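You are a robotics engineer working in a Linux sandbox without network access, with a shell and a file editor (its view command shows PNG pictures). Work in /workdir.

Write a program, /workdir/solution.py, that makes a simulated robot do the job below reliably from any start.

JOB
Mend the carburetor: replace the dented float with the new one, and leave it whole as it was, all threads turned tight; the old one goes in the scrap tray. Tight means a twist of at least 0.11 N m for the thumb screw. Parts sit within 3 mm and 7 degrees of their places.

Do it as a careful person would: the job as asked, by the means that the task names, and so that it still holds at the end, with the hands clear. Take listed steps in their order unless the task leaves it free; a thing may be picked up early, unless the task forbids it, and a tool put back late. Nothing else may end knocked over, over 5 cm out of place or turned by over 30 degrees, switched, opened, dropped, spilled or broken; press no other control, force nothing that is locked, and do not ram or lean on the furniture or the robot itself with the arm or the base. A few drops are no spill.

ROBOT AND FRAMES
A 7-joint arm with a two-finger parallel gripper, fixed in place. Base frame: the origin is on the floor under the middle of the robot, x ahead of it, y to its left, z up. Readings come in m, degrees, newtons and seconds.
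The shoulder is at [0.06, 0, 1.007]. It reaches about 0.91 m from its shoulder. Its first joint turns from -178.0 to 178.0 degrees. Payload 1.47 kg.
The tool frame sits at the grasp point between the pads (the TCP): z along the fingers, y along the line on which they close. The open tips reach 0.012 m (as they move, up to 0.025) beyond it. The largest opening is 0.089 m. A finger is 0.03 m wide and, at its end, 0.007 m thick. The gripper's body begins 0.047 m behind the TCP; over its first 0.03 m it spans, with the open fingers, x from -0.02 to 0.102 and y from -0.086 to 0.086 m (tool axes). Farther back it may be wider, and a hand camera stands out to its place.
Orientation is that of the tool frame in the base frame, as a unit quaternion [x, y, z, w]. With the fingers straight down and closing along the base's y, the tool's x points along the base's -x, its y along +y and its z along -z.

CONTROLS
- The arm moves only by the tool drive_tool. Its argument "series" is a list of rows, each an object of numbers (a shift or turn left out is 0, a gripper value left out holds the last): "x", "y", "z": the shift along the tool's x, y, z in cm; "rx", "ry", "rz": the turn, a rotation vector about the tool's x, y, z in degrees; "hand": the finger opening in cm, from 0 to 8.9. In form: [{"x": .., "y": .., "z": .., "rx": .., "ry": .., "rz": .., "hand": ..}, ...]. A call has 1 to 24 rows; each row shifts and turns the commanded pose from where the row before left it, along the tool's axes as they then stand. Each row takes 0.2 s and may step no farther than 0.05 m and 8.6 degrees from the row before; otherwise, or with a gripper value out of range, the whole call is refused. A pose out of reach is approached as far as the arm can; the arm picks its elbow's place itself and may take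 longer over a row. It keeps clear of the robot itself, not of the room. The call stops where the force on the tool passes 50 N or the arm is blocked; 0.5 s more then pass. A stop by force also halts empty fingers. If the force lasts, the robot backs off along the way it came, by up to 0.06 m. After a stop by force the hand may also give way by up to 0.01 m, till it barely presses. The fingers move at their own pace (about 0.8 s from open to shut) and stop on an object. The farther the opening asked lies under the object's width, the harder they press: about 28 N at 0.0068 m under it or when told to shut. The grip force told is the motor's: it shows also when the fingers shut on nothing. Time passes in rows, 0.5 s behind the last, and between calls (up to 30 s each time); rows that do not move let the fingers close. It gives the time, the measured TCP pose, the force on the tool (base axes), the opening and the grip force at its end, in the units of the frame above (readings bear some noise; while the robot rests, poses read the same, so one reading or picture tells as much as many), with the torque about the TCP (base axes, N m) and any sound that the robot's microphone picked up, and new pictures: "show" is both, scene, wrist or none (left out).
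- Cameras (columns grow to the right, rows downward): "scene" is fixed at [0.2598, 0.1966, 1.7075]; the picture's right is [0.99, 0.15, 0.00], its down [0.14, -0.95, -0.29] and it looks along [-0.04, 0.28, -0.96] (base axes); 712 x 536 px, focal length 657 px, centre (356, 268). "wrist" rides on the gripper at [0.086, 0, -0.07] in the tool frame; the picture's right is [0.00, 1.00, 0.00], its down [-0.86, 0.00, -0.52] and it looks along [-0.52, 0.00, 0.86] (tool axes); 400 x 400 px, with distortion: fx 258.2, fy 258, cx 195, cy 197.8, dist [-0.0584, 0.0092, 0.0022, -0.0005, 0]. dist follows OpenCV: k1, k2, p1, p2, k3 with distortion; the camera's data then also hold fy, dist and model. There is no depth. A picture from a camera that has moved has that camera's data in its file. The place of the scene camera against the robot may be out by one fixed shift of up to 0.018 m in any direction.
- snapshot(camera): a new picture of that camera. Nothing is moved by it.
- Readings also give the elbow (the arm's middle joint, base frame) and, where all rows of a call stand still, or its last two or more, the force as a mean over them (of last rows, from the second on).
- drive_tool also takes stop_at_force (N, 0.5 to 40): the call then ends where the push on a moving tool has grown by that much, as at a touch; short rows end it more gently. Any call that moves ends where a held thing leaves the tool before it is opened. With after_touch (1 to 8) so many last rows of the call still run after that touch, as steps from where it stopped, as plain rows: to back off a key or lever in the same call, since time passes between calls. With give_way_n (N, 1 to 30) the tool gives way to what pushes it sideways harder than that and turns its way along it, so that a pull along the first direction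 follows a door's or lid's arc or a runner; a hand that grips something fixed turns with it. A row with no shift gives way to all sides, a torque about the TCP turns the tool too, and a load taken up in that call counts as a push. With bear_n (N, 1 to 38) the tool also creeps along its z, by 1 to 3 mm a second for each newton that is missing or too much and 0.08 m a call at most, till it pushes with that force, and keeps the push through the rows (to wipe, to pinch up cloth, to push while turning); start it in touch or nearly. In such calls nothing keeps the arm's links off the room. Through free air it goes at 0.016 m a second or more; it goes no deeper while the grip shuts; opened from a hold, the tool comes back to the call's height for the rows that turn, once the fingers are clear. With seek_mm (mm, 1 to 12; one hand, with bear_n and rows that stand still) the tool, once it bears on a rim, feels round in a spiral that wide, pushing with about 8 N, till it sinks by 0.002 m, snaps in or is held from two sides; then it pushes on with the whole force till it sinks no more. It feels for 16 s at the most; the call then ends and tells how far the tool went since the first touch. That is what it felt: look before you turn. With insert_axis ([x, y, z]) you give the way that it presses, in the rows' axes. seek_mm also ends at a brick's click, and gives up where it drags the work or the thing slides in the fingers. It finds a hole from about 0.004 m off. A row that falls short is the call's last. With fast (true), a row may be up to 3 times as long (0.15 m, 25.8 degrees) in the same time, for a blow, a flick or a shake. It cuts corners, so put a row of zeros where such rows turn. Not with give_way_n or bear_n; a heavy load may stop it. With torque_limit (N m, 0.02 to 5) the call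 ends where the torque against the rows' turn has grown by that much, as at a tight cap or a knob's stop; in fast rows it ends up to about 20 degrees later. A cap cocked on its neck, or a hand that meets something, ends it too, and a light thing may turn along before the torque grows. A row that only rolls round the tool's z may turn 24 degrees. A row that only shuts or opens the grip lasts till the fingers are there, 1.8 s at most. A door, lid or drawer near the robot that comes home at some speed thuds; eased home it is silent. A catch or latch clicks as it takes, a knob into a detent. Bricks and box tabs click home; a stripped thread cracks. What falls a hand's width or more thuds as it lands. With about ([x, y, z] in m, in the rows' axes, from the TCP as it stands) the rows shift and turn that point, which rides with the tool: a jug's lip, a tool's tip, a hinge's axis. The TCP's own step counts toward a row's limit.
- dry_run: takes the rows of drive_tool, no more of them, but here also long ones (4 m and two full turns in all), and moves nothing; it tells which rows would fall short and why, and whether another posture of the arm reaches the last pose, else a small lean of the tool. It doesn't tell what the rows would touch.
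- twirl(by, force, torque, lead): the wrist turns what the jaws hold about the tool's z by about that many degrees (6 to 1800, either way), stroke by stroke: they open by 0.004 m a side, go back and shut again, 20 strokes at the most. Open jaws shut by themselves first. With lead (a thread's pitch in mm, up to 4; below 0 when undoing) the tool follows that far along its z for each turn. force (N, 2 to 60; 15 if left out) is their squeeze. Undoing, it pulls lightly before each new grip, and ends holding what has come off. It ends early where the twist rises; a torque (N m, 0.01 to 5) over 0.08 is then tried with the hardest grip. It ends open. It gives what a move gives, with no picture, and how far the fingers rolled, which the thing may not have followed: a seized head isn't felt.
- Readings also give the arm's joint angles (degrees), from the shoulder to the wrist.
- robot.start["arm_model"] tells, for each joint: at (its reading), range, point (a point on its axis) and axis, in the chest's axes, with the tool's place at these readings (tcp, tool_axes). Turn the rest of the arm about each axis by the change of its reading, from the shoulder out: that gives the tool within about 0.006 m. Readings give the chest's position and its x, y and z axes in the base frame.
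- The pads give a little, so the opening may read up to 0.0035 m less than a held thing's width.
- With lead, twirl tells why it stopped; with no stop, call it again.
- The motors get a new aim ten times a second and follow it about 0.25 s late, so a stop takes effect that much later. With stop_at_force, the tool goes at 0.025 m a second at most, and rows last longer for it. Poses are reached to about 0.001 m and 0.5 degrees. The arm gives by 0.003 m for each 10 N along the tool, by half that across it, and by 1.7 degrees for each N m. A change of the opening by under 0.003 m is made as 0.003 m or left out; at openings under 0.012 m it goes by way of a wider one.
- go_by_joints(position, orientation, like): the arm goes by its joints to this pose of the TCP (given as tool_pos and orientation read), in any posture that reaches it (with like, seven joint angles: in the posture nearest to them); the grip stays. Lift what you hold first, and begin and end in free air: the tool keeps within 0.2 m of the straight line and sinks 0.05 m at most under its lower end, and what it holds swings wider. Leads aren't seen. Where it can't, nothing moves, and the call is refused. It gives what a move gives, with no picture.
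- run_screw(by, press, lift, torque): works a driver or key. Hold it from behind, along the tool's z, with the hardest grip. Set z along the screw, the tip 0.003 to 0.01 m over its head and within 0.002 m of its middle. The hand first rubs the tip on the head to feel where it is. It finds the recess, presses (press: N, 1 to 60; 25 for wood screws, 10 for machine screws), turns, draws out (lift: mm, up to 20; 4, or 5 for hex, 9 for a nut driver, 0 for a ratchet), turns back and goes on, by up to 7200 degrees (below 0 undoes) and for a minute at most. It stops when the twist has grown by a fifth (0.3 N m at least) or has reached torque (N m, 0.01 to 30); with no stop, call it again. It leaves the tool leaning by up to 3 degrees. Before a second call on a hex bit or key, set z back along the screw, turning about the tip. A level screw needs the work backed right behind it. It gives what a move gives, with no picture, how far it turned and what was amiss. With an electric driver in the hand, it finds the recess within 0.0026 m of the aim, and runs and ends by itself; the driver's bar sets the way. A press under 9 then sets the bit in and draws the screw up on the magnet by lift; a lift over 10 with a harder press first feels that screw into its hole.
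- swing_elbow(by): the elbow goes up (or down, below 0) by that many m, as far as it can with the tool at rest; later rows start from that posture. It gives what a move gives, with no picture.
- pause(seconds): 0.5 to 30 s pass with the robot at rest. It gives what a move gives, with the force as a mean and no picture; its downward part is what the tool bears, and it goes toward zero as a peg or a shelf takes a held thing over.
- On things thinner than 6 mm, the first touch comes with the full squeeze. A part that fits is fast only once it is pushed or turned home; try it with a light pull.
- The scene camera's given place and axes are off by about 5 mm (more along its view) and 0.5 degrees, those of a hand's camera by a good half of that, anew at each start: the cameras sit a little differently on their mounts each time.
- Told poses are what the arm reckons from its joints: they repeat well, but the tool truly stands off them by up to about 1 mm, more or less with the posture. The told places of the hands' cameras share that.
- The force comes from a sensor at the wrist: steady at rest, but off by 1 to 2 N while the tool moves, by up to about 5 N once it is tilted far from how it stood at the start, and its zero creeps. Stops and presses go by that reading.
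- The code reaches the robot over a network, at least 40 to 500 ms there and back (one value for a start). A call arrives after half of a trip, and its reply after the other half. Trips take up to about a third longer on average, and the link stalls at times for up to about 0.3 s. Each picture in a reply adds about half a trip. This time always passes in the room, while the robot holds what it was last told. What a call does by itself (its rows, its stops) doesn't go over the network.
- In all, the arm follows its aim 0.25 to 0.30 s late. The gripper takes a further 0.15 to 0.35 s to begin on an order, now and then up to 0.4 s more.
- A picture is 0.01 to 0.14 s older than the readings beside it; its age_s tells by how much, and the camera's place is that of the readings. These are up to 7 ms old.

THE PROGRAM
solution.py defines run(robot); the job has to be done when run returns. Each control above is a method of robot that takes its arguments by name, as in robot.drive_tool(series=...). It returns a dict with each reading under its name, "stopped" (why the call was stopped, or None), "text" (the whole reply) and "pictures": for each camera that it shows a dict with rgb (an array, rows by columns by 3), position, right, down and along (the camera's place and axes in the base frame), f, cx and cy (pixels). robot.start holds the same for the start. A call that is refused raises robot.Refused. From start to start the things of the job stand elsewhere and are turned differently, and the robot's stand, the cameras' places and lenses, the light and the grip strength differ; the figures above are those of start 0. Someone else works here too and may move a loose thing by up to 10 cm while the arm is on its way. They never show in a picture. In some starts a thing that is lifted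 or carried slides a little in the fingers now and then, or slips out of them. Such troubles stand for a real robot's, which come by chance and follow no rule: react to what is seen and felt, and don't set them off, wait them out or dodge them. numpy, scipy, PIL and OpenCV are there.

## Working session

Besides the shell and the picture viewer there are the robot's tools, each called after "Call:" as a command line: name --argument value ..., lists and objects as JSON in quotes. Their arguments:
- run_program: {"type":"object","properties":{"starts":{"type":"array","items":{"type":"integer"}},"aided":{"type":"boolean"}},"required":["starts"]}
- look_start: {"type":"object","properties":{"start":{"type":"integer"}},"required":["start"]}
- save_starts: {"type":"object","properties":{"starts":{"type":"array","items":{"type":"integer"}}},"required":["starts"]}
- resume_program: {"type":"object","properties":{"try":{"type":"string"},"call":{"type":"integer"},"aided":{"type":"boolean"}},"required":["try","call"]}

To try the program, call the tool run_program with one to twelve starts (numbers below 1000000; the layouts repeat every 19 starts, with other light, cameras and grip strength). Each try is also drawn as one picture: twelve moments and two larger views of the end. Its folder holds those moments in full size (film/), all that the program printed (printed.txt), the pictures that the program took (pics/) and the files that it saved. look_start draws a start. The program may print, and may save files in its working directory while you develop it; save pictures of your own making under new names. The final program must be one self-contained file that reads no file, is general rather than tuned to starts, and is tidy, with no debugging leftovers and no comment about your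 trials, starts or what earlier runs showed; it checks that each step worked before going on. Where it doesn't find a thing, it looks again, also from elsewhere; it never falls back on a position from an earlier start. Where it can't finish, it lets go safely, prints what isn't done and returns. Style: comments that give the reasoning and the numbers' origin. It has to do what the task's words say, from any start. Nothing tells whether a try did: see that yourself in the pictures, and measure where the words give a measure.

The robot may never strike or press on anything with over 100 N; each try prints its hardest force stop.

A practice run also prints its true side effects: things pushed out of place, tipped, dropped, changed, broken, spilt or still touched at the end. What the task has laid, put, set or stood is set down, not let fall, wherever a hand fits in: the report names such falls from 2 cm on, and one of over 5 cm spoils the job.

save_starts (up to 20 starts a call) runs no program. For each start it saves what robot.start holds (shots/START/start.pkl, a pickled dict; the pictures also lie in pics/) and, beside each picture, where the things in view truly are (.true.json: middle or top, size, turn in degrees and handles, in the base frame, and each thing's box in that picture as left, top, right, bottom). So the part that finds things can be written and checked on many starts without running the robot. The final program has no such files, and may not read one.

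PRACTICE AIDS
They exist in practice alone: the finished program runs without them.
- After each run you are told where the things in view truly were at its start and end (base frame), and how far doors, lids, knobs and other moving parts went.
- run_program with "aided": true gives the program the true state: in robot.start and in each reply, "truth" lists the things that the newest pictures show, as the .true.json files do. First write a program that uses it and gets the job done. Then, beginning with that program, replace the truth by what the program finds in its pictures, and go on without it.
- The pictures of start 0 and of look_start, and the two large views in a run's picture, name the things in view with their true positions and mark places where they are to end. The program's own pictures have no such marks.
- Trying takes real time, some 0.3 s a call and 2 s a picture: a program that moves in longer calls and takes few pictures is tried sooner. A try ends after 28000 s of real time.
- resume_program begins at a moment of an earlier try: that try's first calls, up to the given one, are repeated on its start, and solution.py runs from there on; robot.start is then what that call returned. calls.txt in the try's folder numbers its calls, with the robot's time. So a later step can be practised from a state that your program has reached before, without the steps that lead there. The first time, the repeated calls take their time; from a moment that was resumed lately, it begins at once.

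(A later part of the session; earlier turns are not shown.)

```bash
cd /workdir; cat src/30_vision.py src/40_arm.py
```

```text
# --------------------------------------------------------------------------
# Pictures
# --------------------------------------------------------------------------

def tint(r, g, b):
    """How far a colour's hue lies from the bench's; its grain stays under 0.1."""
    return np.hypot(2 * np.log((r + 0.1) / (g + 0.1)), np.log((g + 0.1) / (b + 0.1)))


# Colour measures on channels divided by the bench's colour, which cancels lamp and colour cast. Each is scaled
# so that it steps by about 1 from the bench to the material that it stands for.
CUES = {
    "red": lambda r, g, b: 2.3 * (r - g) / (r + g + 0.3),
    "yellow": lambda r, g, b: 2.5 * (g - b) / (g + b + 0.3),
    # Polished brass is yellow, but white where it mirrors the lamp.
    "brass": lambda r, g, b: np.clip(2.6 * np.maximum(g - b, -0.1) / (g + b + 0.3) + 2.0 * np.maximum(g - 1.7, 0), 0, 1),
    "brown": lambda r, g, b: np.clip(1.6 * (1.0 - g), -0.2, 1.0) * np.clip(1 + 5 * (r - g) / (r + g + 0.1), 0, 1),
    "pale": lambda r, g, b: np.clip(2.0 * (b - r), -0.2, 1.2),
    "olive": lambda r, g, b: 18.0 * (g - r) / (r + g + 0.3),
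    "dark": lambda r, g, b: -2.0 * np.sqrt(g),
    "light": lambda r, g, b: 3.0 * g,
    # The block is of a lighter wood than the bench; the lightness of other colours must not count.
    "pine": lambda r, g, b: 3.0 * np.minimum(g, 1 + 1 / (1 + (7 * tint(r, g, b)) ** 4) * (g - 1)),
}


def camera_pose(picture):
    u, _, vt = np.linalg.svd(np.column_stack([picture["right"], picture["down"], picture["along"]]))
    return frame(u @ vt, picture["position"])


def bench_colour(pictures):
    """The bench is the commonest warm colour: brighter than the shadows, with red > green > blue."""
    rgb = np.vstack([cv2.blur(p["rgb"], (5, 5))[::4, ::4].reshape(-1, 3) for p in pictures]).astype(float) + 1
    chroma = np.log(rgb[:, :2] / rgb[:, 1:])
    warm = (chroma[:, 0] > 0.12) & (chroma[:, 0] < 0.5) & (chroma[:, 1] > 0.2) & (chroma[:, 1] < 0.8)
    warm &= rgb[:, 1] > 30
    return np.median(rgb[warm] if warm.sum() > 100 else rgb, axis=0)


class View:
    """A picture with its camera's pose and, for the hand's camera, the tool's pose and the fingers that hide things."""

    def __init__(self, picture, wood, camera, tool=None, opening=0.0):
        self.rgb, self.wood, self.camera, self.tool, self.opening = picture["rgb"], wood, camera, tool, opening
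        self.focal = np.array([picture["f"], picture.get("fy", picture["f"])])
        self.centre = np.array([picture["cx"], picture["cy"]])
        self.distortion = np.array(picture.get("dist", np.zeros(5)), float)
        self.eye = camera[:3, 3]
        self.cues = {}

    @cached_property
    def channels(self):
        return cv2.GaussianBlur(self.rgb.astype(np.float32), (0, 0), 0.7) / self.wood.astype(np.float32)

    @cached_property
    def fingers(self):
        if self.tool is None:
            return []
        return [Solid(place(self.tool, b)) for b in hand_boxes(self.opening)[:8]]

    def cue(self, name):
        if name not in self.cues:
            r, g, b = cv2.split(self.channels)
            self.cues[name] = (np.dstack([2.5 * np.sqrt(g), 0.7 * CUES["olive"](r, g, b), CUES["yellow"](r, g, b)])
                               if name == "any" else CUES[name](r, g, b))
        return self.cues[name]

    def project(self, points):
        local = (points - self.eye) @ self.camera[:3, :3]
        depth = np.maximum(local[..., 2], 0.005)
        x, y = np.clip(local[..., 0] / depth, -1.5, 1.5), np.clip(local[..., 1] / depth, -1.5, 1.5)
        k1, k2, p1, p2, k3 = self.distortion
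        r2 = x * x + y * y
        gain = 1 + r2 * (k1 + r2 * (k2 + r2 * k3))
        return np.stack([x * gain + 2 * p1 * x * y + p2 * (r2 + 2 * x * x),
                         y * gain + p1 * (r2 + 2 * y * y) + 2 * p2 * x * y], -1) * self.focal + self.centre

    def local_rays(self, pixels):
        matrix = np.array([[self.focal[0], 0, self.centre[0]], [0, self.focal[1], self.centre[1]], [0, 0, 1]])
        flat = cv2.undistortPoints(np.asarray(pixels, float).reshape(-1, 1, 2), matrix, self.distortion)
        return np.c_[flat.reshape(-1, 2), np.ones(len(flat))]

    def on_level(self, pixels, z):
        rays = self.local_rays(pixels) @ self.camera[:3, :3].T
        return self.eye + rays * ((z - self.eye[2]) / np.minimum(rays[:, 2], -1e-3))[:, None]

    def shows(self, points, blockers=()):
        """Which points lie in the picture, clear of its border, of the fingers and of other things."""
        height, width = self.rgb.shape[:2]
        uv = self.project(points)
        # The palm covers the lowest twentieth of the hand camera's picture.
        low = height - 4 if self.tool is None else 0.93 * height
        good = (uv[:, 0] > 3) & (uv[:, 0] < width - 4) & (uv[:, 1] > 3) & (uv[:, 1] < low)
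        for solid in itertools.chain(self.fingers, blockers):
            good &= ~solid.hides(self.eye, points, 1.0 * MM)
        return good

    def read(self, image, uv):
        uv = uv.astype(np.float32)
        return cv2.remap(image, uv[..., 0], uv[..., 1], cv2.INTER_LINEAR, borderMode=cv2.BORDER_REPLICATE)

    def blobs(self, cue, level=0.5):
        """Middle pixel and pixel count of each patch of a cue."""
        mask = cv2.morphologyEx((cv2.GaussianBlur(self.cue(cue), (0, 0), 1.0) > level).astype(np.uint8),
                                cv2.MORPH_OPEN, np.ones((3, 3)))
        _, _, stats, middles = cv2.connectedComponentsWithStats(mask)
        return list(zip(middles[1:], stats[1:, cv2.CC_STAT_AREA]))

    def colour_at(self, shape, T):
        """How much of a shape's colour shows where it would be in the pose T."""
        points = shape.solids[0].points
        inner = place(T, (points + 2 * points.mean(axis=0)) / 3)
        return np.clip(self.read(self.cue(shape.cue), self.project(inner)[None]), 0, 1).mean()

    def pixel_size(self, point):
        return max((point - self.eye) @ self.camera[:3, 2], 0.01) / self.focal[0]


# --------------------------------------------------------------------------
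# Fitting a shape to the edges in pictures
# --------------------------------------------------------------------------

# `support` is the share of the shape's visible edges that the pictures confirm, `seen` the share that is visible,
# `by_cue` the support for each cue alone.
Fit = namedtuple("Fit", "pose support seen by_cue")

# How far a fit may move a pose: along three axes (m), then about them (rad).
LYING = np.array([0.02, 0.02, 1e-5, 1e-4, 1e-4, 0.5])
LEVEL = np.array([0.02, 0.02, 0.01, 1e-4, 1e-4, 0.5])
LOOSE = np.array([0.02, 0.02, 0.01, 0.3, 0.3, 0.5])
# Between flat pads a part slides down and turns about the closing line (tool axes). One picture can hardly tell a
# shift along the tool's x from one along its z, so x is held to what was measured before the fingers closed.
PINCHED = np.array([0.0003, 0.0005, 0.005, 0.003, 0.1, 0.003])


def along_curve(points, pixels):
    """Points every 3 pixels along a closed curve, with the unit normals on its right side in the picture."""
    step = np.roll(pixels, -1, axis=0) - pixels
    length = np.linalg.norm(step, axis=1) + 1e-9
    end = np.cumsum(length)
    count = int(np.clip(end[-1] / 3, 12, 160))
    at = (np.arange(count) + 0.5) * end[-1] / count
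    k = np.searchsorted(end, at)
    share = 1 - (end[k] - at) / length[k]
    samples = points[k] + share[:, None] * (np.roll(points, -1, axis=0)[k] - points[k])
    area = np.sum(pixels[:, 0] * step[:, 1] - pixels[:, 1] * step[:, 0])
    return samples, np.sign(area) * np.c_[step[k, 1], -step[k, 0]] / length[k, None]


def visible_edges(shape, T, view, blockers):
    """For each cue, the visible edge points and their outward normals; also the count before the fingers hid any."""
    curves, eye = [], place(inverse(T), view.eye)
    for solid in shape.solids:
        if solid.cue:
            points = place(T, solid.points)
            pixels = view.project(points)
            hull = cv2.convexHull(pixels.astype(np.float32), returnPoints=False).ravel()
            if len(hull) > 2:
                curves.append((*along_curve(points[hull], pixels[hull]), solid.cue, solid))
    for rim, cue in shape.rims:
        if eye[2] > rim[0, 2]:
            curves.append((*along_curve(place(T, rim), view.project(place(T, rim))), cue, None))
    edges, total = [], 0
    for points, normals, cue, owner in curves:
        local, keep = place(inverse(T), points), np.ones(len(points), bool)
        for solid in shape.solids:
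            if owner is None:
                keep &= ~solid.hides(eye, local, -0.5 * MM)
            elif solid is not owner:
                # Against a body of the same colour a silhouette shows no edge, so the sight line is prolonged.
                behind = solid.cue == cue or solid.cue is None
                keep &= ~solid.hides(eye, eye + 2 * (local - eye) if behind else local, 0.3 * MM)
        total += keep.sum()
        keep &= view.shows(points, blockers)
        if keep.any():
            edges.append((points[keep], normals[keep], cue))
    return edges, total


def find_edges(view, cue, pixels, normals, reach):
    """Offset along each normal to the best edge nearby, and whether it is strong enough to count."""
    steps = np.arange(-reach - 1, reach + 1.01, 0.5)
    profile = view.read(view.cue(cue), pixels[:, None] + steps[None, :, None] * normals[:, None])
    fall = profile[:, :-4] - profile[:, 4:]
    fall = np.linalg.norm(fall, axis=2) if cue == "any" else fall
    steps = steps[2:-2]
    peak = (fall[:, 1:-1] >= fall[:, :-2]) & (fall[:, 1:-1] >= fall[:, 2:])
    # Past a clear step more contrast says little, so nearness decides among strong edges.
    merit = peak * np.sqrt(np.clip(fall[:, 1:-1], 0, 1)) * np.exp(-0.5 * (steps[1:-1] / reach) ** 2)
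    k, rows = merit.argmax(axis=1) + 1, np.arange(len(pixels))
    before, top, after = fall[rows, k - 1], fall[rows, k], fall[rows, k + 1]
    fine = 0.25 * (after - before) / np.maximum(2 * top - before - after, 1e-6)
    return steps[k] + np.clip(fine, -0.25, 0.25), (top > 0.15) & peak[rows, k - 1]


def fit(shape, T, views, freedom=LYING, axes=np.eye(3), reaches=(8, 6, 4, 3, 2.5), blockers=()):
    """Moves the pose T until the shape's edges lie on the pictures' edges, seeking ever fewer pixels away."""
    moved = np.zeros(6)
    for reach in (*reaches, None):
        rows, offsets, strong, cues, total = [], [], [], [], 0
        for view in views:
            edges, count = visible_edges(shape, T, view, blockers)
            total += count
            for points, normals, cue in edges:
                pixels = view.project(points)
                offset, good = find_edges(view, cue, pixels, normals, reach or 2.5)
                slope = np.stack([((view.project(points + 1e-5 * a) - pixels) * normals).sum(axis=1) / 1e-5
                                  for a in np.eye(3)], axis=1)
                rows.append(np.c_[slope @ axes, np.cross(points - T[:3, 3], slope) @ axes])
                offsets.append(offset)
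                strong.append(good)
                cues += [cue] * len(points)
        if not rows:
            return Fit(T, 0.0, 0.0, {})
        rows, offsets, strong, cues = np.vstack(rows), np.concatenate(offsets), np.concatenate(strong), np.array(cues)
        if reach is None:
            met = strong & (np.abs(offsets) < 1.2)
            return Fit(T, met.mean(), len(met) / total, {cue: met[cues == cue].mean() for cue in set(cues)})
        # Robust least squares, in units of the freedom, which also pulls gently back to the first guess.
        rows, step = rows * freedom, np.zeros(6)
        for scale in reach * np.array([1.0, 0.5, 0.3, 0.2]):
            weight = strong / (1 + ((offsets - rows @ step) / scale) ** 2)
            step = np.linalg.solve((rows.T * weight) @ rows + 2 * np.eye(6), rows.T @ (weight * offsets) - 2 * moved)
        moved += step
        step *= freedom
        T = frame(turn_matrix(axes @ step[3:]) @ T[:3, :3], T[:3, 3] + axes @ step[:3])


def candidates(shape, view, level, up, count=3):
    """Rough poses of a shape lying on a level with its direction `up` upwards, where its outline matches its colour."""
    rest = shape.stood(turned_up(up), level)
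    points = place(rest, shape.points)
    height = points[:, 2].max() if shape.rims else points[:, 2].mean()
    if view.eye[2] < height + 0.03:
        return []
    # The picture is redrawn as a map of that height, 400 cells wide and as fine as the picture in its middle.
    middle = view.on_level([view.centre], height)[0]
    cell = max(view.pixel_size(middle), np.ptp(points, axis=0).max() / 60)
    steps = (np.arange(400) - 199.5) * cell
    ground = middle + np.dstack([*np.meshgrid(steps, steps), np.zeros((400, 400))])
    uv = view.project(ground)
    chart = view.read(view.cue(shape.cue), uv)
    inside = np.kron(view.shows(ground[4::8, 4::8].reshape(-1, 3)).reshape(50, 50), np.ones((8, 8)))

    half = int(np.hypot(*points[:, :2].T).max() / cell) + 6
    turns = shape.turns if abs(up[2]) > 0.9 else 1
    yaws = np.arange(0, 360 / turns, 15)
    matches = []
    for yaw in yaws:
        stamp = np.zeros((2 * half + 1,) * 2, np.float32)
        for solid in shape.solids:
            corners = place(pose(yaw=yaw) @ rest, solid.points)[:, :2] / cell + half
            cv2.fillConvexPoly(stamp, cv2.convexHull(np.round(corners).astype(np.int32)), 1.0)
        around = cv2.dilate(stamp, np.ones((9, 9))) - stamp
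        # Inside against each side of the surroundings alone, so that the corner of a larger thing does not match.
        across = place(pose(yaw=-yaw), np.dstack([*np.meshgrid(*[np.arange(-half, half + 1)] * 2), 0 * stamp]))
        sides = [around * (sign * across[..., axis] > 0) for axis in (0, 1) for sign in (1, -1)]
        mean = [cv2.filter2D(chart, -1, (k / k.sum()).astype(np.float32)) for k in [stamp] + sides]
        matches.append(mean[0] - 0.5 * (np.max(mean[1:], axis=0) + np.mean(mean[1:], axis=0)))
    matches = np.array(matches) * inside
    best, found = matches.max(axis=0), []
    for _ in range(count):
        row, column = np.unravel_index(best.argmax(), best.shape)
        if best[row, column] < 0.2:
            break
        cv2.circle(best, (int(column), int(row)), half, 0.0, -1)
        # The outline alone hardly tells how a small thing is turned, so other turns are offered too.
        yaw = yaws[matches[:, row, column].argmax()]
        found += [pose(*ground[row, column, :2], yaw=yaw + more) @ rest
                  for more in (range(0, 360, 30) if turns == 1 else [0])]
    return found


def calibrate(views):
    """The correction to the hand camera's told pose that makes matching spots in the views meet in space."""
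    sift = cv2.SIFT_create(contrastThreshold=0.01)
    spots = []
    for view in views:
        grey = cv2.cvtColor(view.rgb, cv2.COLOR_RGB2GRAY)
        # The fingers travel with the camera; they fill the picture's lower corners.
        mask = np.full(grey.shape, 255, np.uint8)
        height, width = grey.shape
        mask[int(0.55 * height):, :int(0.3 * width)] = mask[int(0.55 * height):, int(0.7 * width):] = 0
        keys, words = sift.detectAndCompute(grey, mask)
        if len(keys) > 10:
            # SIFT doubles the picture first and so tells places a quarter pixel too far right and down.
            spots.append((view, view.local_rays(np.array([k.pt for k in keys]) - 0.25), words))
    pairs = [(a.camera, b.camera, rays_a[best.queryIdx], rays_b[best.trainIdx])
             for (a, rays_a, words_a), (b, rays_b, words_b) in itertools.combinations(spots, 2)
             if np.linalg.norm(a.eye - b.eye) > 0.02
             for best, second in cv2.BFMatcher().knnMatch(words_a, words_b, k=2)
             if best.distance < 0.75 * second.distance]
    if len(pairs) < 100:
        raise Trouble("the pictures are too plain to calibrate the hand camera")

    def meet(correction, cameras_a, cameras_b, rays_a, rays_b):
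        """Miss between the two sight lines in pixels, the shorter and longer one's length, their angle's cosine."""
        lines = []
        for cameras, rays in ((cameras_a, rays_a), (cameras_b, rays_b)):
            way = np.einsum("nij,nj->ni", cameras[:, :3, :3], rays @ turn_matrix(correction[3:]).T)
            lines += [cameras[:, :3, 3] + cameras[:, :3, :3] @ correction[:3],
                      way / np.linalg.norm(way, axis=1)[:, None]]
        p, a, q, b = lines
        cos, on_a, on_b = (a * b).sum(axis=1), ((q - p) * a).sum(axis=1), ((q - p) * b).sum(axis=1)
        sin2 = np.maximum(1 - cos ** 2, 1e-9)
        s, t = (on_a - cos * on_b) / sin2, (cos * on_a - on_b) / sin2
        miss = ((q - p) * np.cross(a, b)).sum(axis=1) / np.sqrt(sin2) / np.hypot(s, t) * views[0].focal[0]
        return miss, np.minimum(s, t), np.maximum(s, t), cos

    columns = [np.array(c) for c in zip(*pairs)]
    correction = np.zeros(6)
    miss, near, far, cos = meet(correction, *columns)
    # A camera that is off by under 1 cm misses by under 15 pixels; near-parallel lines tell nothing.
    columns = [c[(np.abs(miss) < 15) & (near > 0.05) & (far < 0.6) & (cos < 0.995)] for c in columns]
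    for scale in (2.0, 0.7, 0.4):
        correction = least_squares(lambda c: meet(c, *columns)[0], correction, loss="cauchy", f_scale=scale,
                                   x_scale=0.001).x
    return frame(turn_matrix(correction[3:]), correction[:3])
# --------------------------------------------------------------------------
# The arm
# --------------------------------------------------------------------------

# The hand camera in the tool frame, from the robot's data sheet.
CAMERA_AT, CAMERA_LOOKS = np.array([0.086, 0.0, -0.07]), np.array([-0.517, 0.0, 0.856])
WIDE_OPEN = 0.088
# The last joint ends 175 degrees to either side of "camera away from the robot"; this leaves it a reserve.
MAX_TWIST = 155.0


def camera_side(tool):
    """The bearing towards which the camera stands; taken from the closing line, so that a tilt does not change it."""
    return bearing(tool[:3, 1]) + 90.0


def looking_at(point, side, tilt, distance):
    """The tool pose that has a point in the middle of the hand camera's picture."""
    tool = hand_down(point, side, tilt)
    return shifted(tool, -tool[:3, :3] @ (CAMERA_AT + distance * CAMERA_LOOKS))


class Arm:
    """Moves the tool to poses in the base frame, and takes pictures."""

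    def __init__(self, robot):
        self.robot, start = robot, robot.start
        self.shoulder = start["chest position"] + np.array(start["arm_model"]["point"][0]) @ start["chest axes"]
        self.wood, self.correction = {}, np.eye(4)
        self.held_width = None
        self.note(start)

    def note(self, reply, aim=None):
        """Takes in a reply. `aim` is the commanded pose, from which the next rows count."""
        self.reply, self.opening = reply, reply["grip_width"]
        self.tool = frame(Rotation.from_quat(reply["orientation"]).as_matrix(), reply["tool_pos"])
        # Each move ends about 0.5 mm off its aim, at random. Counting from the measured pose would add that error
        # to the next move's, so the measurement only nudges the reckoned aim.
        self.aim = self.tool if aim is None or reply["stopped"] else between(aim, self.tool, 0.25)
        # The pads give by up to 3.5 mm; an opening far below that means that they hold nothing.
        if self.held_width and ("left the tool" in (reply["stopped"] or "") or self.opening < self.held_width - 6 * MM):
            self.held_width = None
            raise Dropped("it slipped out of the fingers")

    def azimuth(self, point):
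        return bearing(point - self.shoulder)

    def twist(self, tool):
        """How far the camera is turned from the side facing away from the robot: about the last joint's angle."""
        return wrap(camera_side(tool) - self.azimuth(tool[:3, 3]))

    def path(self, start, goal, step=0.04):
        """Poses along a straight line, at most 8 degrees apart, turning the way that spares the last joint."""
        swing = (self.twist(goal) - self.twist(start)
                 + wrap(self.azimuth(goal[:3, 3]) - self.azimuth(start[:3, 3])))
        unswung = frame(pose(yaw=-swing)[:3, :3] @ goal[:3, :3], goal[:3, 3])
        length, angle = apart(start, unswung)
        count = int(max(length / step, (abs(swing) + angle) / 8.0)) + 1
        poses = [(between(start, unswung, k / count), swing * k / count) for k in range(1, count + 1)]
        return [frame(pose(yaw=yaw)[:3, :3] @ T[:3, :3], T[:3, 3]) for T, yaw in poses]

    def rows(self, poses):
        steps = [inverse(a) @ b for a, b in zip([self.aim] + poses, poses)]
        return [dict(zip(("x", "y", "z", "rx", "ry", "rz"),
                         np.r_[100 * step[:3, 3], np.degrees(turn_vector(step[:3, :3]))].tolist())) for step in steps]

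    def follow(self, poses, opening=None, **options):
        """Drives through the poses, a row for each. Returns whether a touch (stop_at_force) ended the move."""
        for first in range(0, len(poses), 24):
            part = poses[first:first + 24]
            rows = self.rows(part)
            if opening is not None:
                rows[0]["hand"] = float(100 * opening)
            self.note(self.robot.drive_tool(series=rows, **options), part[-1])
            if "as much as was asked" in (self.reply["stopped"] or ""):
                return True
            # A row that falls short ends the call without a word, so the arrival is checked.
            length, angle = apart(self.tool, part[-1])
            if self.reply["stopped"] or length > 6 * MM or angle > 3:
                self.aim = self.tool
                raise Trouble("the arm did not arrive: " + (self.reply["stopped"] or "out of reach"))
        return False

    def move(self, goal, step=0.04, opening=None):
        self.follow(self.path(self.aim, goal, step), opening)

    def feel(self, goal, force=4.0, creep=0.0):
        """Moves at 20 mm/s, the last `creep` metres at 6 mm/s, and stops at a touch; returns whether there was one.

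        A stop comes 0.25 s late and the arm gives 0.3 mm per newton, so these speeds add about 17 and 5 N."""
        length = apart(self.aim, goal)[0]
        slow_from = between(self.aim, goal, 1 - min(creep / (length + 1e-9), 1.0))
        poses = self.path(self.aim, slow_from, 4 * MM) if length > creep else []
        poses += self.path(slow_from, goal, 1.2 * MM) if creep else []
        return self.follow(poses, stop_at_force=force)

    def open(self, opening):
        self.held_width = None
        if abs(opening - self.opening) > 2 * MM:
            self.note(self.robot.drive_tool(series=[{"hand": float(100 * opening)}]), self.aim)

    def shut(self):
        self.note(self.robot.drive_tool(series=[{"hand": 0.0}]), self.aim)

    def unfold(self, goal):
        """Goes by the joints into the plain posture: elbow up, the arm in one plane, the last joint mid-range."""
        like = [self.azimuth(goal[:3, 3]), -10.0, 0.0, 90.0, 0.0, 95.0, -self.twist(goal)]
        self.note(self.robot.go_by_joints(position=goal[:3, 3].tolist(), like=np.array(like).tolist(),
                                          orientation=Rotation.from_matrix(goal[:3, :3]).as_quat().tolist()))

    def picture(self, camera="wrist"):
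        return self.robot.snapshot(camera=camera)["pictures"][camera]

    def view_of(self, picture, camera="wrist", tool=None):
        wood = self.wood[camera] if camera in self.wood else bench_colour([picture])
        if camera == "scene":
            return View(picture, wood, camera_pose(picture))
        return View(picture, wood, camera_pose(picture) @ self.correction, self.tool if tool is None else tool,
                    self.opening)

    def look(self, camera="wrist"):
        return self.view_of(self.picture(camera), camera)
```

```bash
cd /workdir; cat src/50_room.py src/60_finding.py
```

```text
# --------------------------------------------------------------------------
# Room for the hand
# --------------------------------------------------------------------------

class Thing:
    """A shape, the pose in which it was last seen, and whether it is believed to be there still."""

    def __init__(self, shape, T=None):
        self.shape, self.pose, self.known = shape, T, T is not None
        self.threaded = False

    def solids(self):
        return [Solid(place(self.pose, solid.points)) for solid in self.shape.solids]

    def middle(self):
        points = place(self.pose, self.shape.points)
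        return (points.min(axis=0) + points.max(axis=0)) / 2


def surface(corners, spacing):
    """Points on the faces of a box."""
    low, high = corners.min(axis=0), corners.max(axis=0)
    grid = np.array(np.meshgrid(*[np.linspace(a, b, int((b - a) / spacing) + 2) for a, b in zip(low, high)]))
    points = grid.reshape(3, -1).T
    return points[(np.isclose(points, low) | np.isclose(points, high)).any(axis=1)]


@lru_cache(maxsize=None)
def hand_points(millimetres, fingers_only=False):
    """Points on the hand at an opening. Its upper parts, whose sizes are less well known, are taken 6 mm larger."""
    points = []
    for k, corners in enumerate(hand_boxes(millimetres * MM)):
        if k in (0, 1, 4, 5):
            points.append(surface(corners, 3.5 * MM))
        elif not fingers_only:
            grown = corners + 6 * MM * np.sign(corners - corners.mean(axis=0)) * (1, 1, k >= 8)
            points.append(surface(grown, 8 * MM))
    return np.vstack(points)


@lru_cache(maxsize=None)
def part_points(shape):
    return np.vstack([surface(solid.points, 4 * MM) if len(solid.points) == 8 else np.vstack(
        [(solid.points - solid.points.mean(axis=0)) * (share, share, 1) + solid.points.mean(axis=0)
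         for share in (1.0, 0.8, 0.6, 0.4, 0.2)]) for solid in shape.solids])


# A grip is the tool's pose in the part's frame, the part's width there, and how much it is disliked.
Grip = namedtuple("Grip", "tool width cost")


@lru_cache(maxsize=None)
def grips(shape):
    """All ways to pinch a shape, 15 degrees apart, in which the fingers meet it with their pads alone."""
    found = []
    for (middle, line, width), sign, angle in itertools.product(shape.pinches, (1, -1), range(0, 360, 15)):
        closing = sign * line
        along = turn_matrix(np.radians(angle) * closing) @ np.roll(line, 1)
        axes = np.column_stack([np.cross(closing, along), closing, along])
        fingers = np.vstack([hand_points(int(width) + gap, True) for gap in (3, 12)])
        # The tips reach `depth` mm past the pinch's middle, which lies `aside` mm off the pads' middle.
        for depth, aside in itertools.product((8, 5), (0, -3, 3, -8, 8)):
            tool = frame(axes, np.array(middle) * MM - axes @ (aside * MM, 0, fingertip_reach(width * MM) - depth * MM))
            points = place(tool, fingers)
            if min(solid.distance(points).min() for solid in shape.solids) > 0.5 * MM:
                found.append(Grip(tool, width * MM, 2.0 * (8 - depth) + 3.0 * abs(aside)))
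    return found


class Bench:
    """A map of the bench around the carburetor, in the carburetor's frame: what is bare, and how high things stand."""

    HALF, CELL = 0.5, 1 * MM
    # What the carburetor has below its top face: base plate with bolts, throttle lever, fuel inlet.
    FITTINGS = [box(-85, 85, -36, 92, -115, -100), box(-88, -59, 12, 52, -115, -40), box(10, 30, -92, -59, -115, -10)]
    # The body in convex pieces that leave the bowl and its notches open; they hide things from the camera.
    BULK = [box(-59, 59, -59, 59, -45, -31.5), box(-59, 59, 1, 59, -45, -1), box(-59, 59, -59, -52.7, -45, -1),
            box(-59, -41, -59, 59, -45, -7), box(41, 59, -59, 59, -45, -7), box(-45, 45, 10, 50, -115, -45)]

    def __init__(self, carburetor, views):
        self.frame, self.z = carburetor, carburetor[2, 3] + BENCH_Z
        self.local = inverse(carburetor)
        self.bulk = [Solid(place(carburetor, corners)) for corners in self.BULK]
        size = int(2 * self.HALF / self.CELL)

        # The bench's colour on a 4 mm grid: the median over the views that show each place.
        steps = (np.arange(size // 4) * 4 + 2) * self.CELL - self.HALF
        x, y = np.meshgrid(steps, steps)
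        ground = place(carburetor, np.dstack([x, y, np.full_like(x, BENCH_Z)]))
        colours = []
        for view in views:
            hidden = ~view.shows(ground.reshape(-1, 3), self.bulk).reshape(x.shape)
            colours.append(np.ma.array(view.read(cv2.blur(view.channels, (3, 3)), view.project(ground)),
                                       mask=np.dstack([hidden] * 3)))
        colour = np.ma.median(np.ma.array(colours), axis=0)
        r, g, b = np.moveaxis(colour.filled(0.0), 2, 0)

        # The floor is only a little less red than the bench, so the front edge is found as a long straight step
        # in redness: over 0.04 there, under 0.02 along the grain.
        redness = np.ma.log((colour[..., 0] + 0.1) / (colour[..., 1] + 0.1))[:, np.abs(steps) < 0.25]
        step = np.ma.median(redness[3:] - redness[:-3], axis=1).filled(1.0)
        front = steps[1:-2][(step > 0.032) & (steps[1:-2] < -0.1)].max(initial=-self.HALF)
        bare = (tint(r, g, b) < 0.3) & (g > 0.2) & (y > front + 0.005)
        bare = cv2.morphologyEx(bare.astype(np.uint8), cv2.MORPH_CLOSE, np.ones((3, 3)))
        self.bare = cv2.resize(bare, (size, size), interpolation=cv2.INTER_NEAREST)

        self.fixed = np.full((size, size), self.z, np.float32)
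        # A large white patch behind the carburetor is the leaflet on its stand, 0.27 m tall. It leans away, so all
        # of it is behind its foot.
        paper = ((b > 1.35 * r) & (g > 0.9) & (y > 0.1)).astype(np.uint8)
        for contour in cv2.findContours(paper, cv2.RETR_EXTERNAL, cv2.CHAIN_APPROX_SIMPLE)[0]:
            if cv2.contourArea(contour) * (4 * self.CELL) ** 2 > 0.003:
                self.stamp(self.fixed, at_height_all(ground[contour[:, 0, 1], contour[:, 0, 0]], self.z + 0.27), 10)
        for corners in self.FITTINGS + [BODY.solids[0].points]:
            self.stamp(self.fixed, place(carburetor, corners), 3)
        for dowel in BODY.solids[1:]:
            self.stamp(self.fixed, place(carburetor, dowel.points), 1)
        # The bowl's floor is 30.5 mm down.
        cv2.fillPoly(self.fixed, [self.cells(place(carburetor, box(-40, 40, -51.7, 0, 0, 0)[[0, 2, 6, 4]]))],
                     float(carburetor[2, 3] - 30.5 * MM))
        self.heights = self.fixed

    def cells(self, points):
        cells = np.round((place(self.local, points)[:, :2] + self.HALF) / self.CELL)
        return np.clip(cells, 0, 2 * self.HALF / self.CELL - 1).astype(np.int32)

    def stamp(self, heights, points, margin):
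        """Raises the map to the points' top over their outline, widened by `margin` cells."""
        mask, hull = np.zeros(heights.shape, np.uint8), cv2.convexHull(self.cells(points))
        cv2.fillConvexPoly(mask, hull, 1)
        cv2.polylines(mask, [hull], True, 1, 2 * margin)
        np.maximum(heights, points[:, 2].max(), out=heights, where=mask > 0)

    def furnish(self, things):
        self.heights = self.fixed.copy()
        for thing in things:
            if thing.shape is TRAY:
                rim = place(thing.pose, outline(63, 48, 9, 28))
                self.stamp(self.heights, at_height_all(rim, self.z + TRAY_FLOOR), 0)
                for ends in zip(rim, np.roll(rim, 1, axis=0)):
                    self.stamp(self.heights, np.array(ends), 5)
            else:
                for solid in thing.shape.solids:
                    self.stamp(self.heights, place(thing.pose, solid.points), 2)

    def clearance(self, points):
        """How far the points could be lowered before one meets something; below 0 they are in something."""
        column, row = self.cells(points).T
        return (points[:, 2] - self.heights[row, column]).min()

    def free_spots(self, half_size, count=6):
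        """Bare places for a thing, best first: with room for the hand around it, but not far from the carburetor."""
        free = (self.bare > 0) & (self.heights < self.z + 1 * MM)
        room = cv2.distanceTransform(np.pad(free, 1).astype(np.uint8), cv2.DIST_C, 3)[1:-1:5, 1:-1:5] * self.CELL
        x, y = np.meshgrid(*[np.arange(len(room)) * 5 * self.CELL - self.HALF] * 2)
        # Up to 45 mm of room all round is worth having: an open finger needs that much. The arm's links pass
        # over what lies behind the carburetor, and the leaflet stands there, so the front is preferred.
        cost = np.hypot(x, y) + 0.3 * np.maximum(y, 0) - 4 * np.minimum(room - half_size, 0.045)
        cost[(room < half_size + 6 * MM) | (np.abs(x) > 0.33)] = np.inf
        spots = []
        while len(spots) < count and np.isfinite(cost.min()):
            at = np.unravel_index(cost.argmin(), cost.shape)
            spots.append(place(self.frame, (x[at], y[at], BENCH_Z)))
            cost[np.hypot(x - x[at], y - y[at]) < 0.05] = np.inf
        return spots
# --------------------------------------------------------------------------
# Finding things
# --------------------------------------------------------------------------

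def spot_carburetor(view):
    """The carburetor's rough pose from its two red screws, or None.

    Their heads are 100 mm apart, which gives the distance. That puts the small ones drawn on the leaflet far
    below any bench."""
    fits = []
    for (a, area_a), (b, area_b) in itertools.permutations(view.blobs("red"), 2):
        rays = view.on_level([a, b], view.eye[2] - 1.0) - view.eye
        heads = view.eye + rays * 0.1 / np.linalg.norm(rays[0] - rays[1])
        discs = np.array([area_a, area_b]) * view.pixel_size(heads.mean(axis=0)) ** 2 / (np.pi * 0.01 ** 2)
        if 0.6 < heads[0, 2] < 1.1 and 0.5 < discs.min() and discs.max() < 2.2:
            T = pose(*heads.mean(axis=0), yaw=bearing(heads[0] - heads[1])) @ pose(0, 40 * MM, -22 * MM)
            fits.append(fit(HORN, T, [view], np.array([0.01, 0.01, 0.01, 1e-4, 1e-4, 0.1]), reaches=(4, 3, 2.5)))
    best = max(fits, key=merit, default=None)
    return best.pose if best and merit(best) > 0.45 else None


def merit(found):
    """A fit's support, discounted where less than half of the thing is in sight."""
    return found.support * min(2 * found.seen, 1.0)


class Workplace:
    """What is known of the bench and of the things on it, and the looks that keep this up to date."""

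    # Below this merit a fit is taken to have missed its thing; true fits reach 0.6 to 1, false ones 0.2 to 0.4.
    FOUND = 0.5

    def __init__(self, arm):
        self.arm, self.bench = arm, None
        self.body, self.horn, self.block, self.tray = Thing(BODY), Thing(HORN), Thing(BLOCK), Thing(TRAY)
        self.baffle, self.old_float, self.new_float = Thing(BAFFLE), Thing(OLD_FLOAT), Thing(NEW_FLOAT)
        self.screws = [Thing(SCREW), Thing(SCREW)]
        self.things = [self.horn, self.block, self.tray, self.baffle, self.old_float, self.new_float] + self.screws
        # The thing in the fingers, and its pose in the tool frame.
        self.held, self.in_hand = None, None

    def find_carburetor(self):
        """Brings the hand over the carburetor and returns its rough pose."""
        arm, pictures = self.arm, self.arm.robot.start["pictures"]
        scene = arm.view_of(pictures["scene"], "scene")
        seen = [spot_carburetor(view) for view in (scene, arm.view_of(pictures["wrist"]))]
        points = [T[:3, 3] for T in seen if T is not None]
        # Failing that, the hand looks where the fixed camera looks, and to either side of it.
        watched = scene.on_level([scene.centre], arm.shoulder[2] - 0.2)[0]
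        points += [place(pose(*arm.shoulder, yaw=arm.azimuth(watched) + turn), (0.42, 0, -0.17))
                   for turn in (0, -25, 25, -50)]
        arm.move(at_height(arm.aim, max(arm.aim[2, 3], points[0][2] + 0.3)), opening=WIDE_OPEN)
        for _ in range(len(points)):
            point = points.pop(0)
            arm.unfold(looking_at(point, arm.azimuth(point), 20, 0.4))
            T = spot_carburetor(arm.look())
            if T is not None:
                return T
            # The arm may have been in the fixed camera's way before.
            T = spot_carburetor(arm.look("scene"))
            if T is not None and np.linalg.norm(T[:3, 3] - point) > 0.05:
                points.insert(0, T[:3, 3])
        raise Trouble("the carburetor was not found")

    def survey(self):
        """Looks at the carburetor from all sides: that calibrates the hand camera, places the parts, maps the bench."""
        arm = self.arm
        rough = self.find_carburetor()
        middle, shots = place(rough, (0, 0, 15 * MM)), []
        # Twist, tilt and distance. The hand stays 50 mm over the throat and short of the leaflet.
        for twist, tilt, distance in [(0, 25, 0.35), (0, 0, 0.23), (70, 0, 0.2), (70, 25, 0.25), (135, 10, 0.21),
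                                      (0, 25, 0.23), (-70, 25, 0.2), (-70, 0, 0.25), (-135, 10, 0.21)]:
            arm.move(looking_at(middle, arm.azimuth(middle) + twist, tilt, distance))
            shots.append((arm.picture(), "wrist", arm.tool))
        arm.wood["wrist"] = bench_colour([shot[0] for shot in shots])
        arm.correction = calibrate([arm.view_of(*shot) for shot in shots])
        views = [arm.view_of(*shot) for shot in shots]

        heads = [Solid(place(rough, cylinder(10, 6, 24, *hole))) for hole in SCREW_HOLES]
        found = fit(HORN, rough, views[1:], LEVEL, reaches=(12, 8, 6, 4, 3, 2.5), blockers=heads)
        if merit(found) < self.FOUND:
            raise Trouble("the carburetor does not look as it should")
        self.body.pose = self.horn.pose = found.pose
        self.body.known = self.horn.known = True
        self.bench = Bench(found.pose, views)
        for screw, hole in zip(self.screws, SCREW_HOLES):
            screw.pose = found.pose @ pose(*np.array(hole) * MM, SCREW_TIGHT_Z)
            screw.known = screw.threaded = True
        # These only need rough places for now; each is looked at closely when its turn comes.
        for thing in (self.tray, self.block, self.new_float):
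            fits = self.search(thing, views[0], self.bench.z, thing.shape.ups[:1])
            if fits and merit(fits[0]) > 0.35:
                thing.pose = fits[0].pose

    def others(self, *apart_from):
        return [t for t in self.things if t.pose is not None and t is not self.held and t not in apart_from]

    def blockers(self, thing):
        """What can hide a thing. The tray is too low and open for that."""
        solids = [solid for other in self.others(thing, self.tray) if other.known for solid in other.solids()]
        if self.held not in (None, thing):
            solids += Thing(self.held.shape, self.arm.tool @ self.in_hand).solids()
        return solids + ([] if thing is self.body else self.bench.bulk)

    def clearance(self, tool):
        """How far the hand, with what it holds, could sink from a pose."""
        points = hand_points(int(round(self.arm.opening / (4 * MM))) * 4)
        if self.held:
            points = np.vstack([points, place(self.in_hand, part_points(self.held.shape))])
        return self.bench.clearance(place(tool, points))

    def above(self, tool, margin=0.02):
        """The pose, raised as far as it takes to be clear of everything."""
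        self.bench.furnish(self.others())
        return shifted(tool, max(margin - self.clearance(tool), 0.0) * UP)

    def travel(self, goal, margin=0.02):
        """Goes to a pose in free air: straight where that is clear, else up, across and down."""
        arm = self.arm
        self.bench.furnish(self.others())

        def lack(start, end):
            return margin - min(self.clearance(T) for T in arm.path(start, end, 0.012))

        legs = [goal]
        if lack(arm.aim, goal) > 2 * MM:
            level = max(arm.aim[2, 3], goal[2, 3])
            level += max(lack(at_height(arm.aim, level), at_height(goal, level)), 0.0)
            legs = [at_height(arm.aim, level), at_height(goal, level), goal]
        for leg in legs:
            if max(apart(arm.aim, leg)[0] / MM, apart(arm.aim, leg)[1]) > 1:
                arm.move(leg, step=0.025 if self.held else 0.04)

    def look_at(self, point, twist=0, tilt=25, distance=0.2):
        """A view of a point, from as near that distance as there is room."""
        self.bench.furnish(self.others())
        for farther in np.arange(0, 0.25, 0.02):
            tool = looking_at(point, self.arm.azimuth(point) + twist, 0 if self.held else tilt, distance + farther)
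            if self.clearance(tool) > 0.025:
                break
        self.travel(self.above(tool))
        return self.arm.look()

    def refit(self, thing, views, freedom=LYING):
        """Updates a thing's pose from views of the place where it should be; returns whether it is there."""
        found = fit(thing.shape, thing.pose, views, freedom, blockers=self.blockers(thing))
        thing.known = merit(found) > self.FOUND
        if thing.known:
            thing.pose = found.pose
        return thing.known

    def search(self, thing, view, level, ups, count=3):
        """Fits of a thing anywhere in a view, best first, but for those that land on its twin."""
        twins = [other.pose[:3, 3] for other in self.others(thing) if other.shape is thing.shape and other.known]
        blockers = self.blockers(thing)
        fits = [fit(thing.shape, T, [view], reaches=(6, 4, 2.5), blockers=blockers)
                for up in ups for T in candidates(thing.shape, view, level, up, count)]
        sight = [view.project(twin) for twin in twins]
        return sorted((f for f in fits if all(np.linalg.norm(view.project(f.pose[:3, 3]) - pixel)
                                              * view.pixel_size(twin) > 0.015 for pixel, twin in zip(sight, twins))),
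                      key=merit, reverse=True)

    def recognise(self, thing, point, views):
        """The best pose of a thing near a point, whichever way up and at whatever height it lies, or None."""
        shape, blockers, eye = thing.shape, self.blockers(thing), views[0].eye
        ways = list(shape.ups) + ([Z] if shape is SCREW else [])
        fits = []
        for up in ways:
            level = point[2] - np.ptp(place(turned_up(up), shape.points)[:, 2]) / 2
            for rough in self.search(thing, views[0], max(level, self.bench.z), [up], 2)[:2]:
                # One view gives the sight line to it; the others tell how far along that line it is.
                ray = rough.pose[:3, 3] - eye
                lifts = self.bench.z + np.arange(0, 0.15, 0.006) - shape.bottom(rough.pose)
                tries = [shifted(rough.pose, ray * lift / ray[2]) for lift in lifts]
                T = max(tries, key=lambda T: sum(view.colour_at(shape, T) for view in views))
                for start in (T, tries[0]):
                    fits.append(fit(shape, start, views, LEVEL, blockers=blockers))
        best = max(fits, key=merit, default=None)
        if best is None:
            return None
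        # It may be leaning on something.
        leaning = fit(shape, best.pose, views, LOOSE, blockers=blockers)
        if merit(leaning) > merit(best) + 0.1 and apart(leaning.pose, best.pose)[1] > 5:
            best = leaning
        elif abs(shape.bottom(best.pose) - self.bench.z) < 3 * MM:
            best = fit(shape, shape.stood(best.pose, self.bench.z), views, blockers=blockers)
        return best.pose if merit(best) > self.FOUND else None

    def hints(self, thing):
        """Points at which a thing may be: where it was last, then what views of the whole bench suggest."""
        if thing.pose is not None:
            yield thing.middle()
        last = self.bench.frame[:3, 3] if thing.pose is None else thing.pose[:3, 3]
        looks = [(last, 0, 28)] + [(place(self.bench.frame, (x, y, 0)), twist, tilt) for x, y, twist, tilt in [
            (0.17, -0.05, 0, 28), (-0.17, -0.05, 0, 28), (0, 0.05, 0, 10), (0.1, -0.08, 130, 0), (-0.1, -0.08, -130, 0)]]
        for point, twist, tilt in looks:
            view = self.look_at(np.r_[point[:2], self.bench.z], twist, tilt, 0.38)
            levels = [self.bench.z] + ([] if thing in (self.tray, self.block) else [self.bench.frame[2, 3] - 0.01])
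            fits = sorted((f for level in levels for f in self.search(thing, view, level, thing.shape.ups[:2])),
                          key=merit, reverse=True)
            offered = []
            for found in fits:
                pixel = view.project(found.pose[:3, 3])
                if merit(found) > 0.35 and len(offered) < 2 and all(np.linalg.norm(pixel - p) > 15 for p in offered):
                    offered.append(pixel)
                    yield Thing(thing.shape, found.pose).middle()

    def locate(self, thing):
        """Finds out where a thing is and how it lies, looking farther afield until it is found."""
        thing.known = False
        distance = 0.19 + np.ptp(thing.shape.points, axis=0).max() / 2
        for point in self.hints(thing):
            views = [self.look_at(point, 0, 25, distance)]
            level = max(point[2] - 0.01, self.bench.z)
            glimpse = self.search(thing, views[0], level, thing.shape.ups[:2], 2)
            if not glimpse or merit(glimpse[0]) < 0.3:
                continue
            point = Thing(thing.shape, glimpse[0].pose).middle()
            views += [self.look_at(point, twist, 5, distance) for twist in (75, -75)]
            T = self.recognise(thing, point, views)
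            if T is not None:
                thing.pose, thing.known = T, True
                return
        raise Lost(f"the {thing.shape.name} was not found")
```

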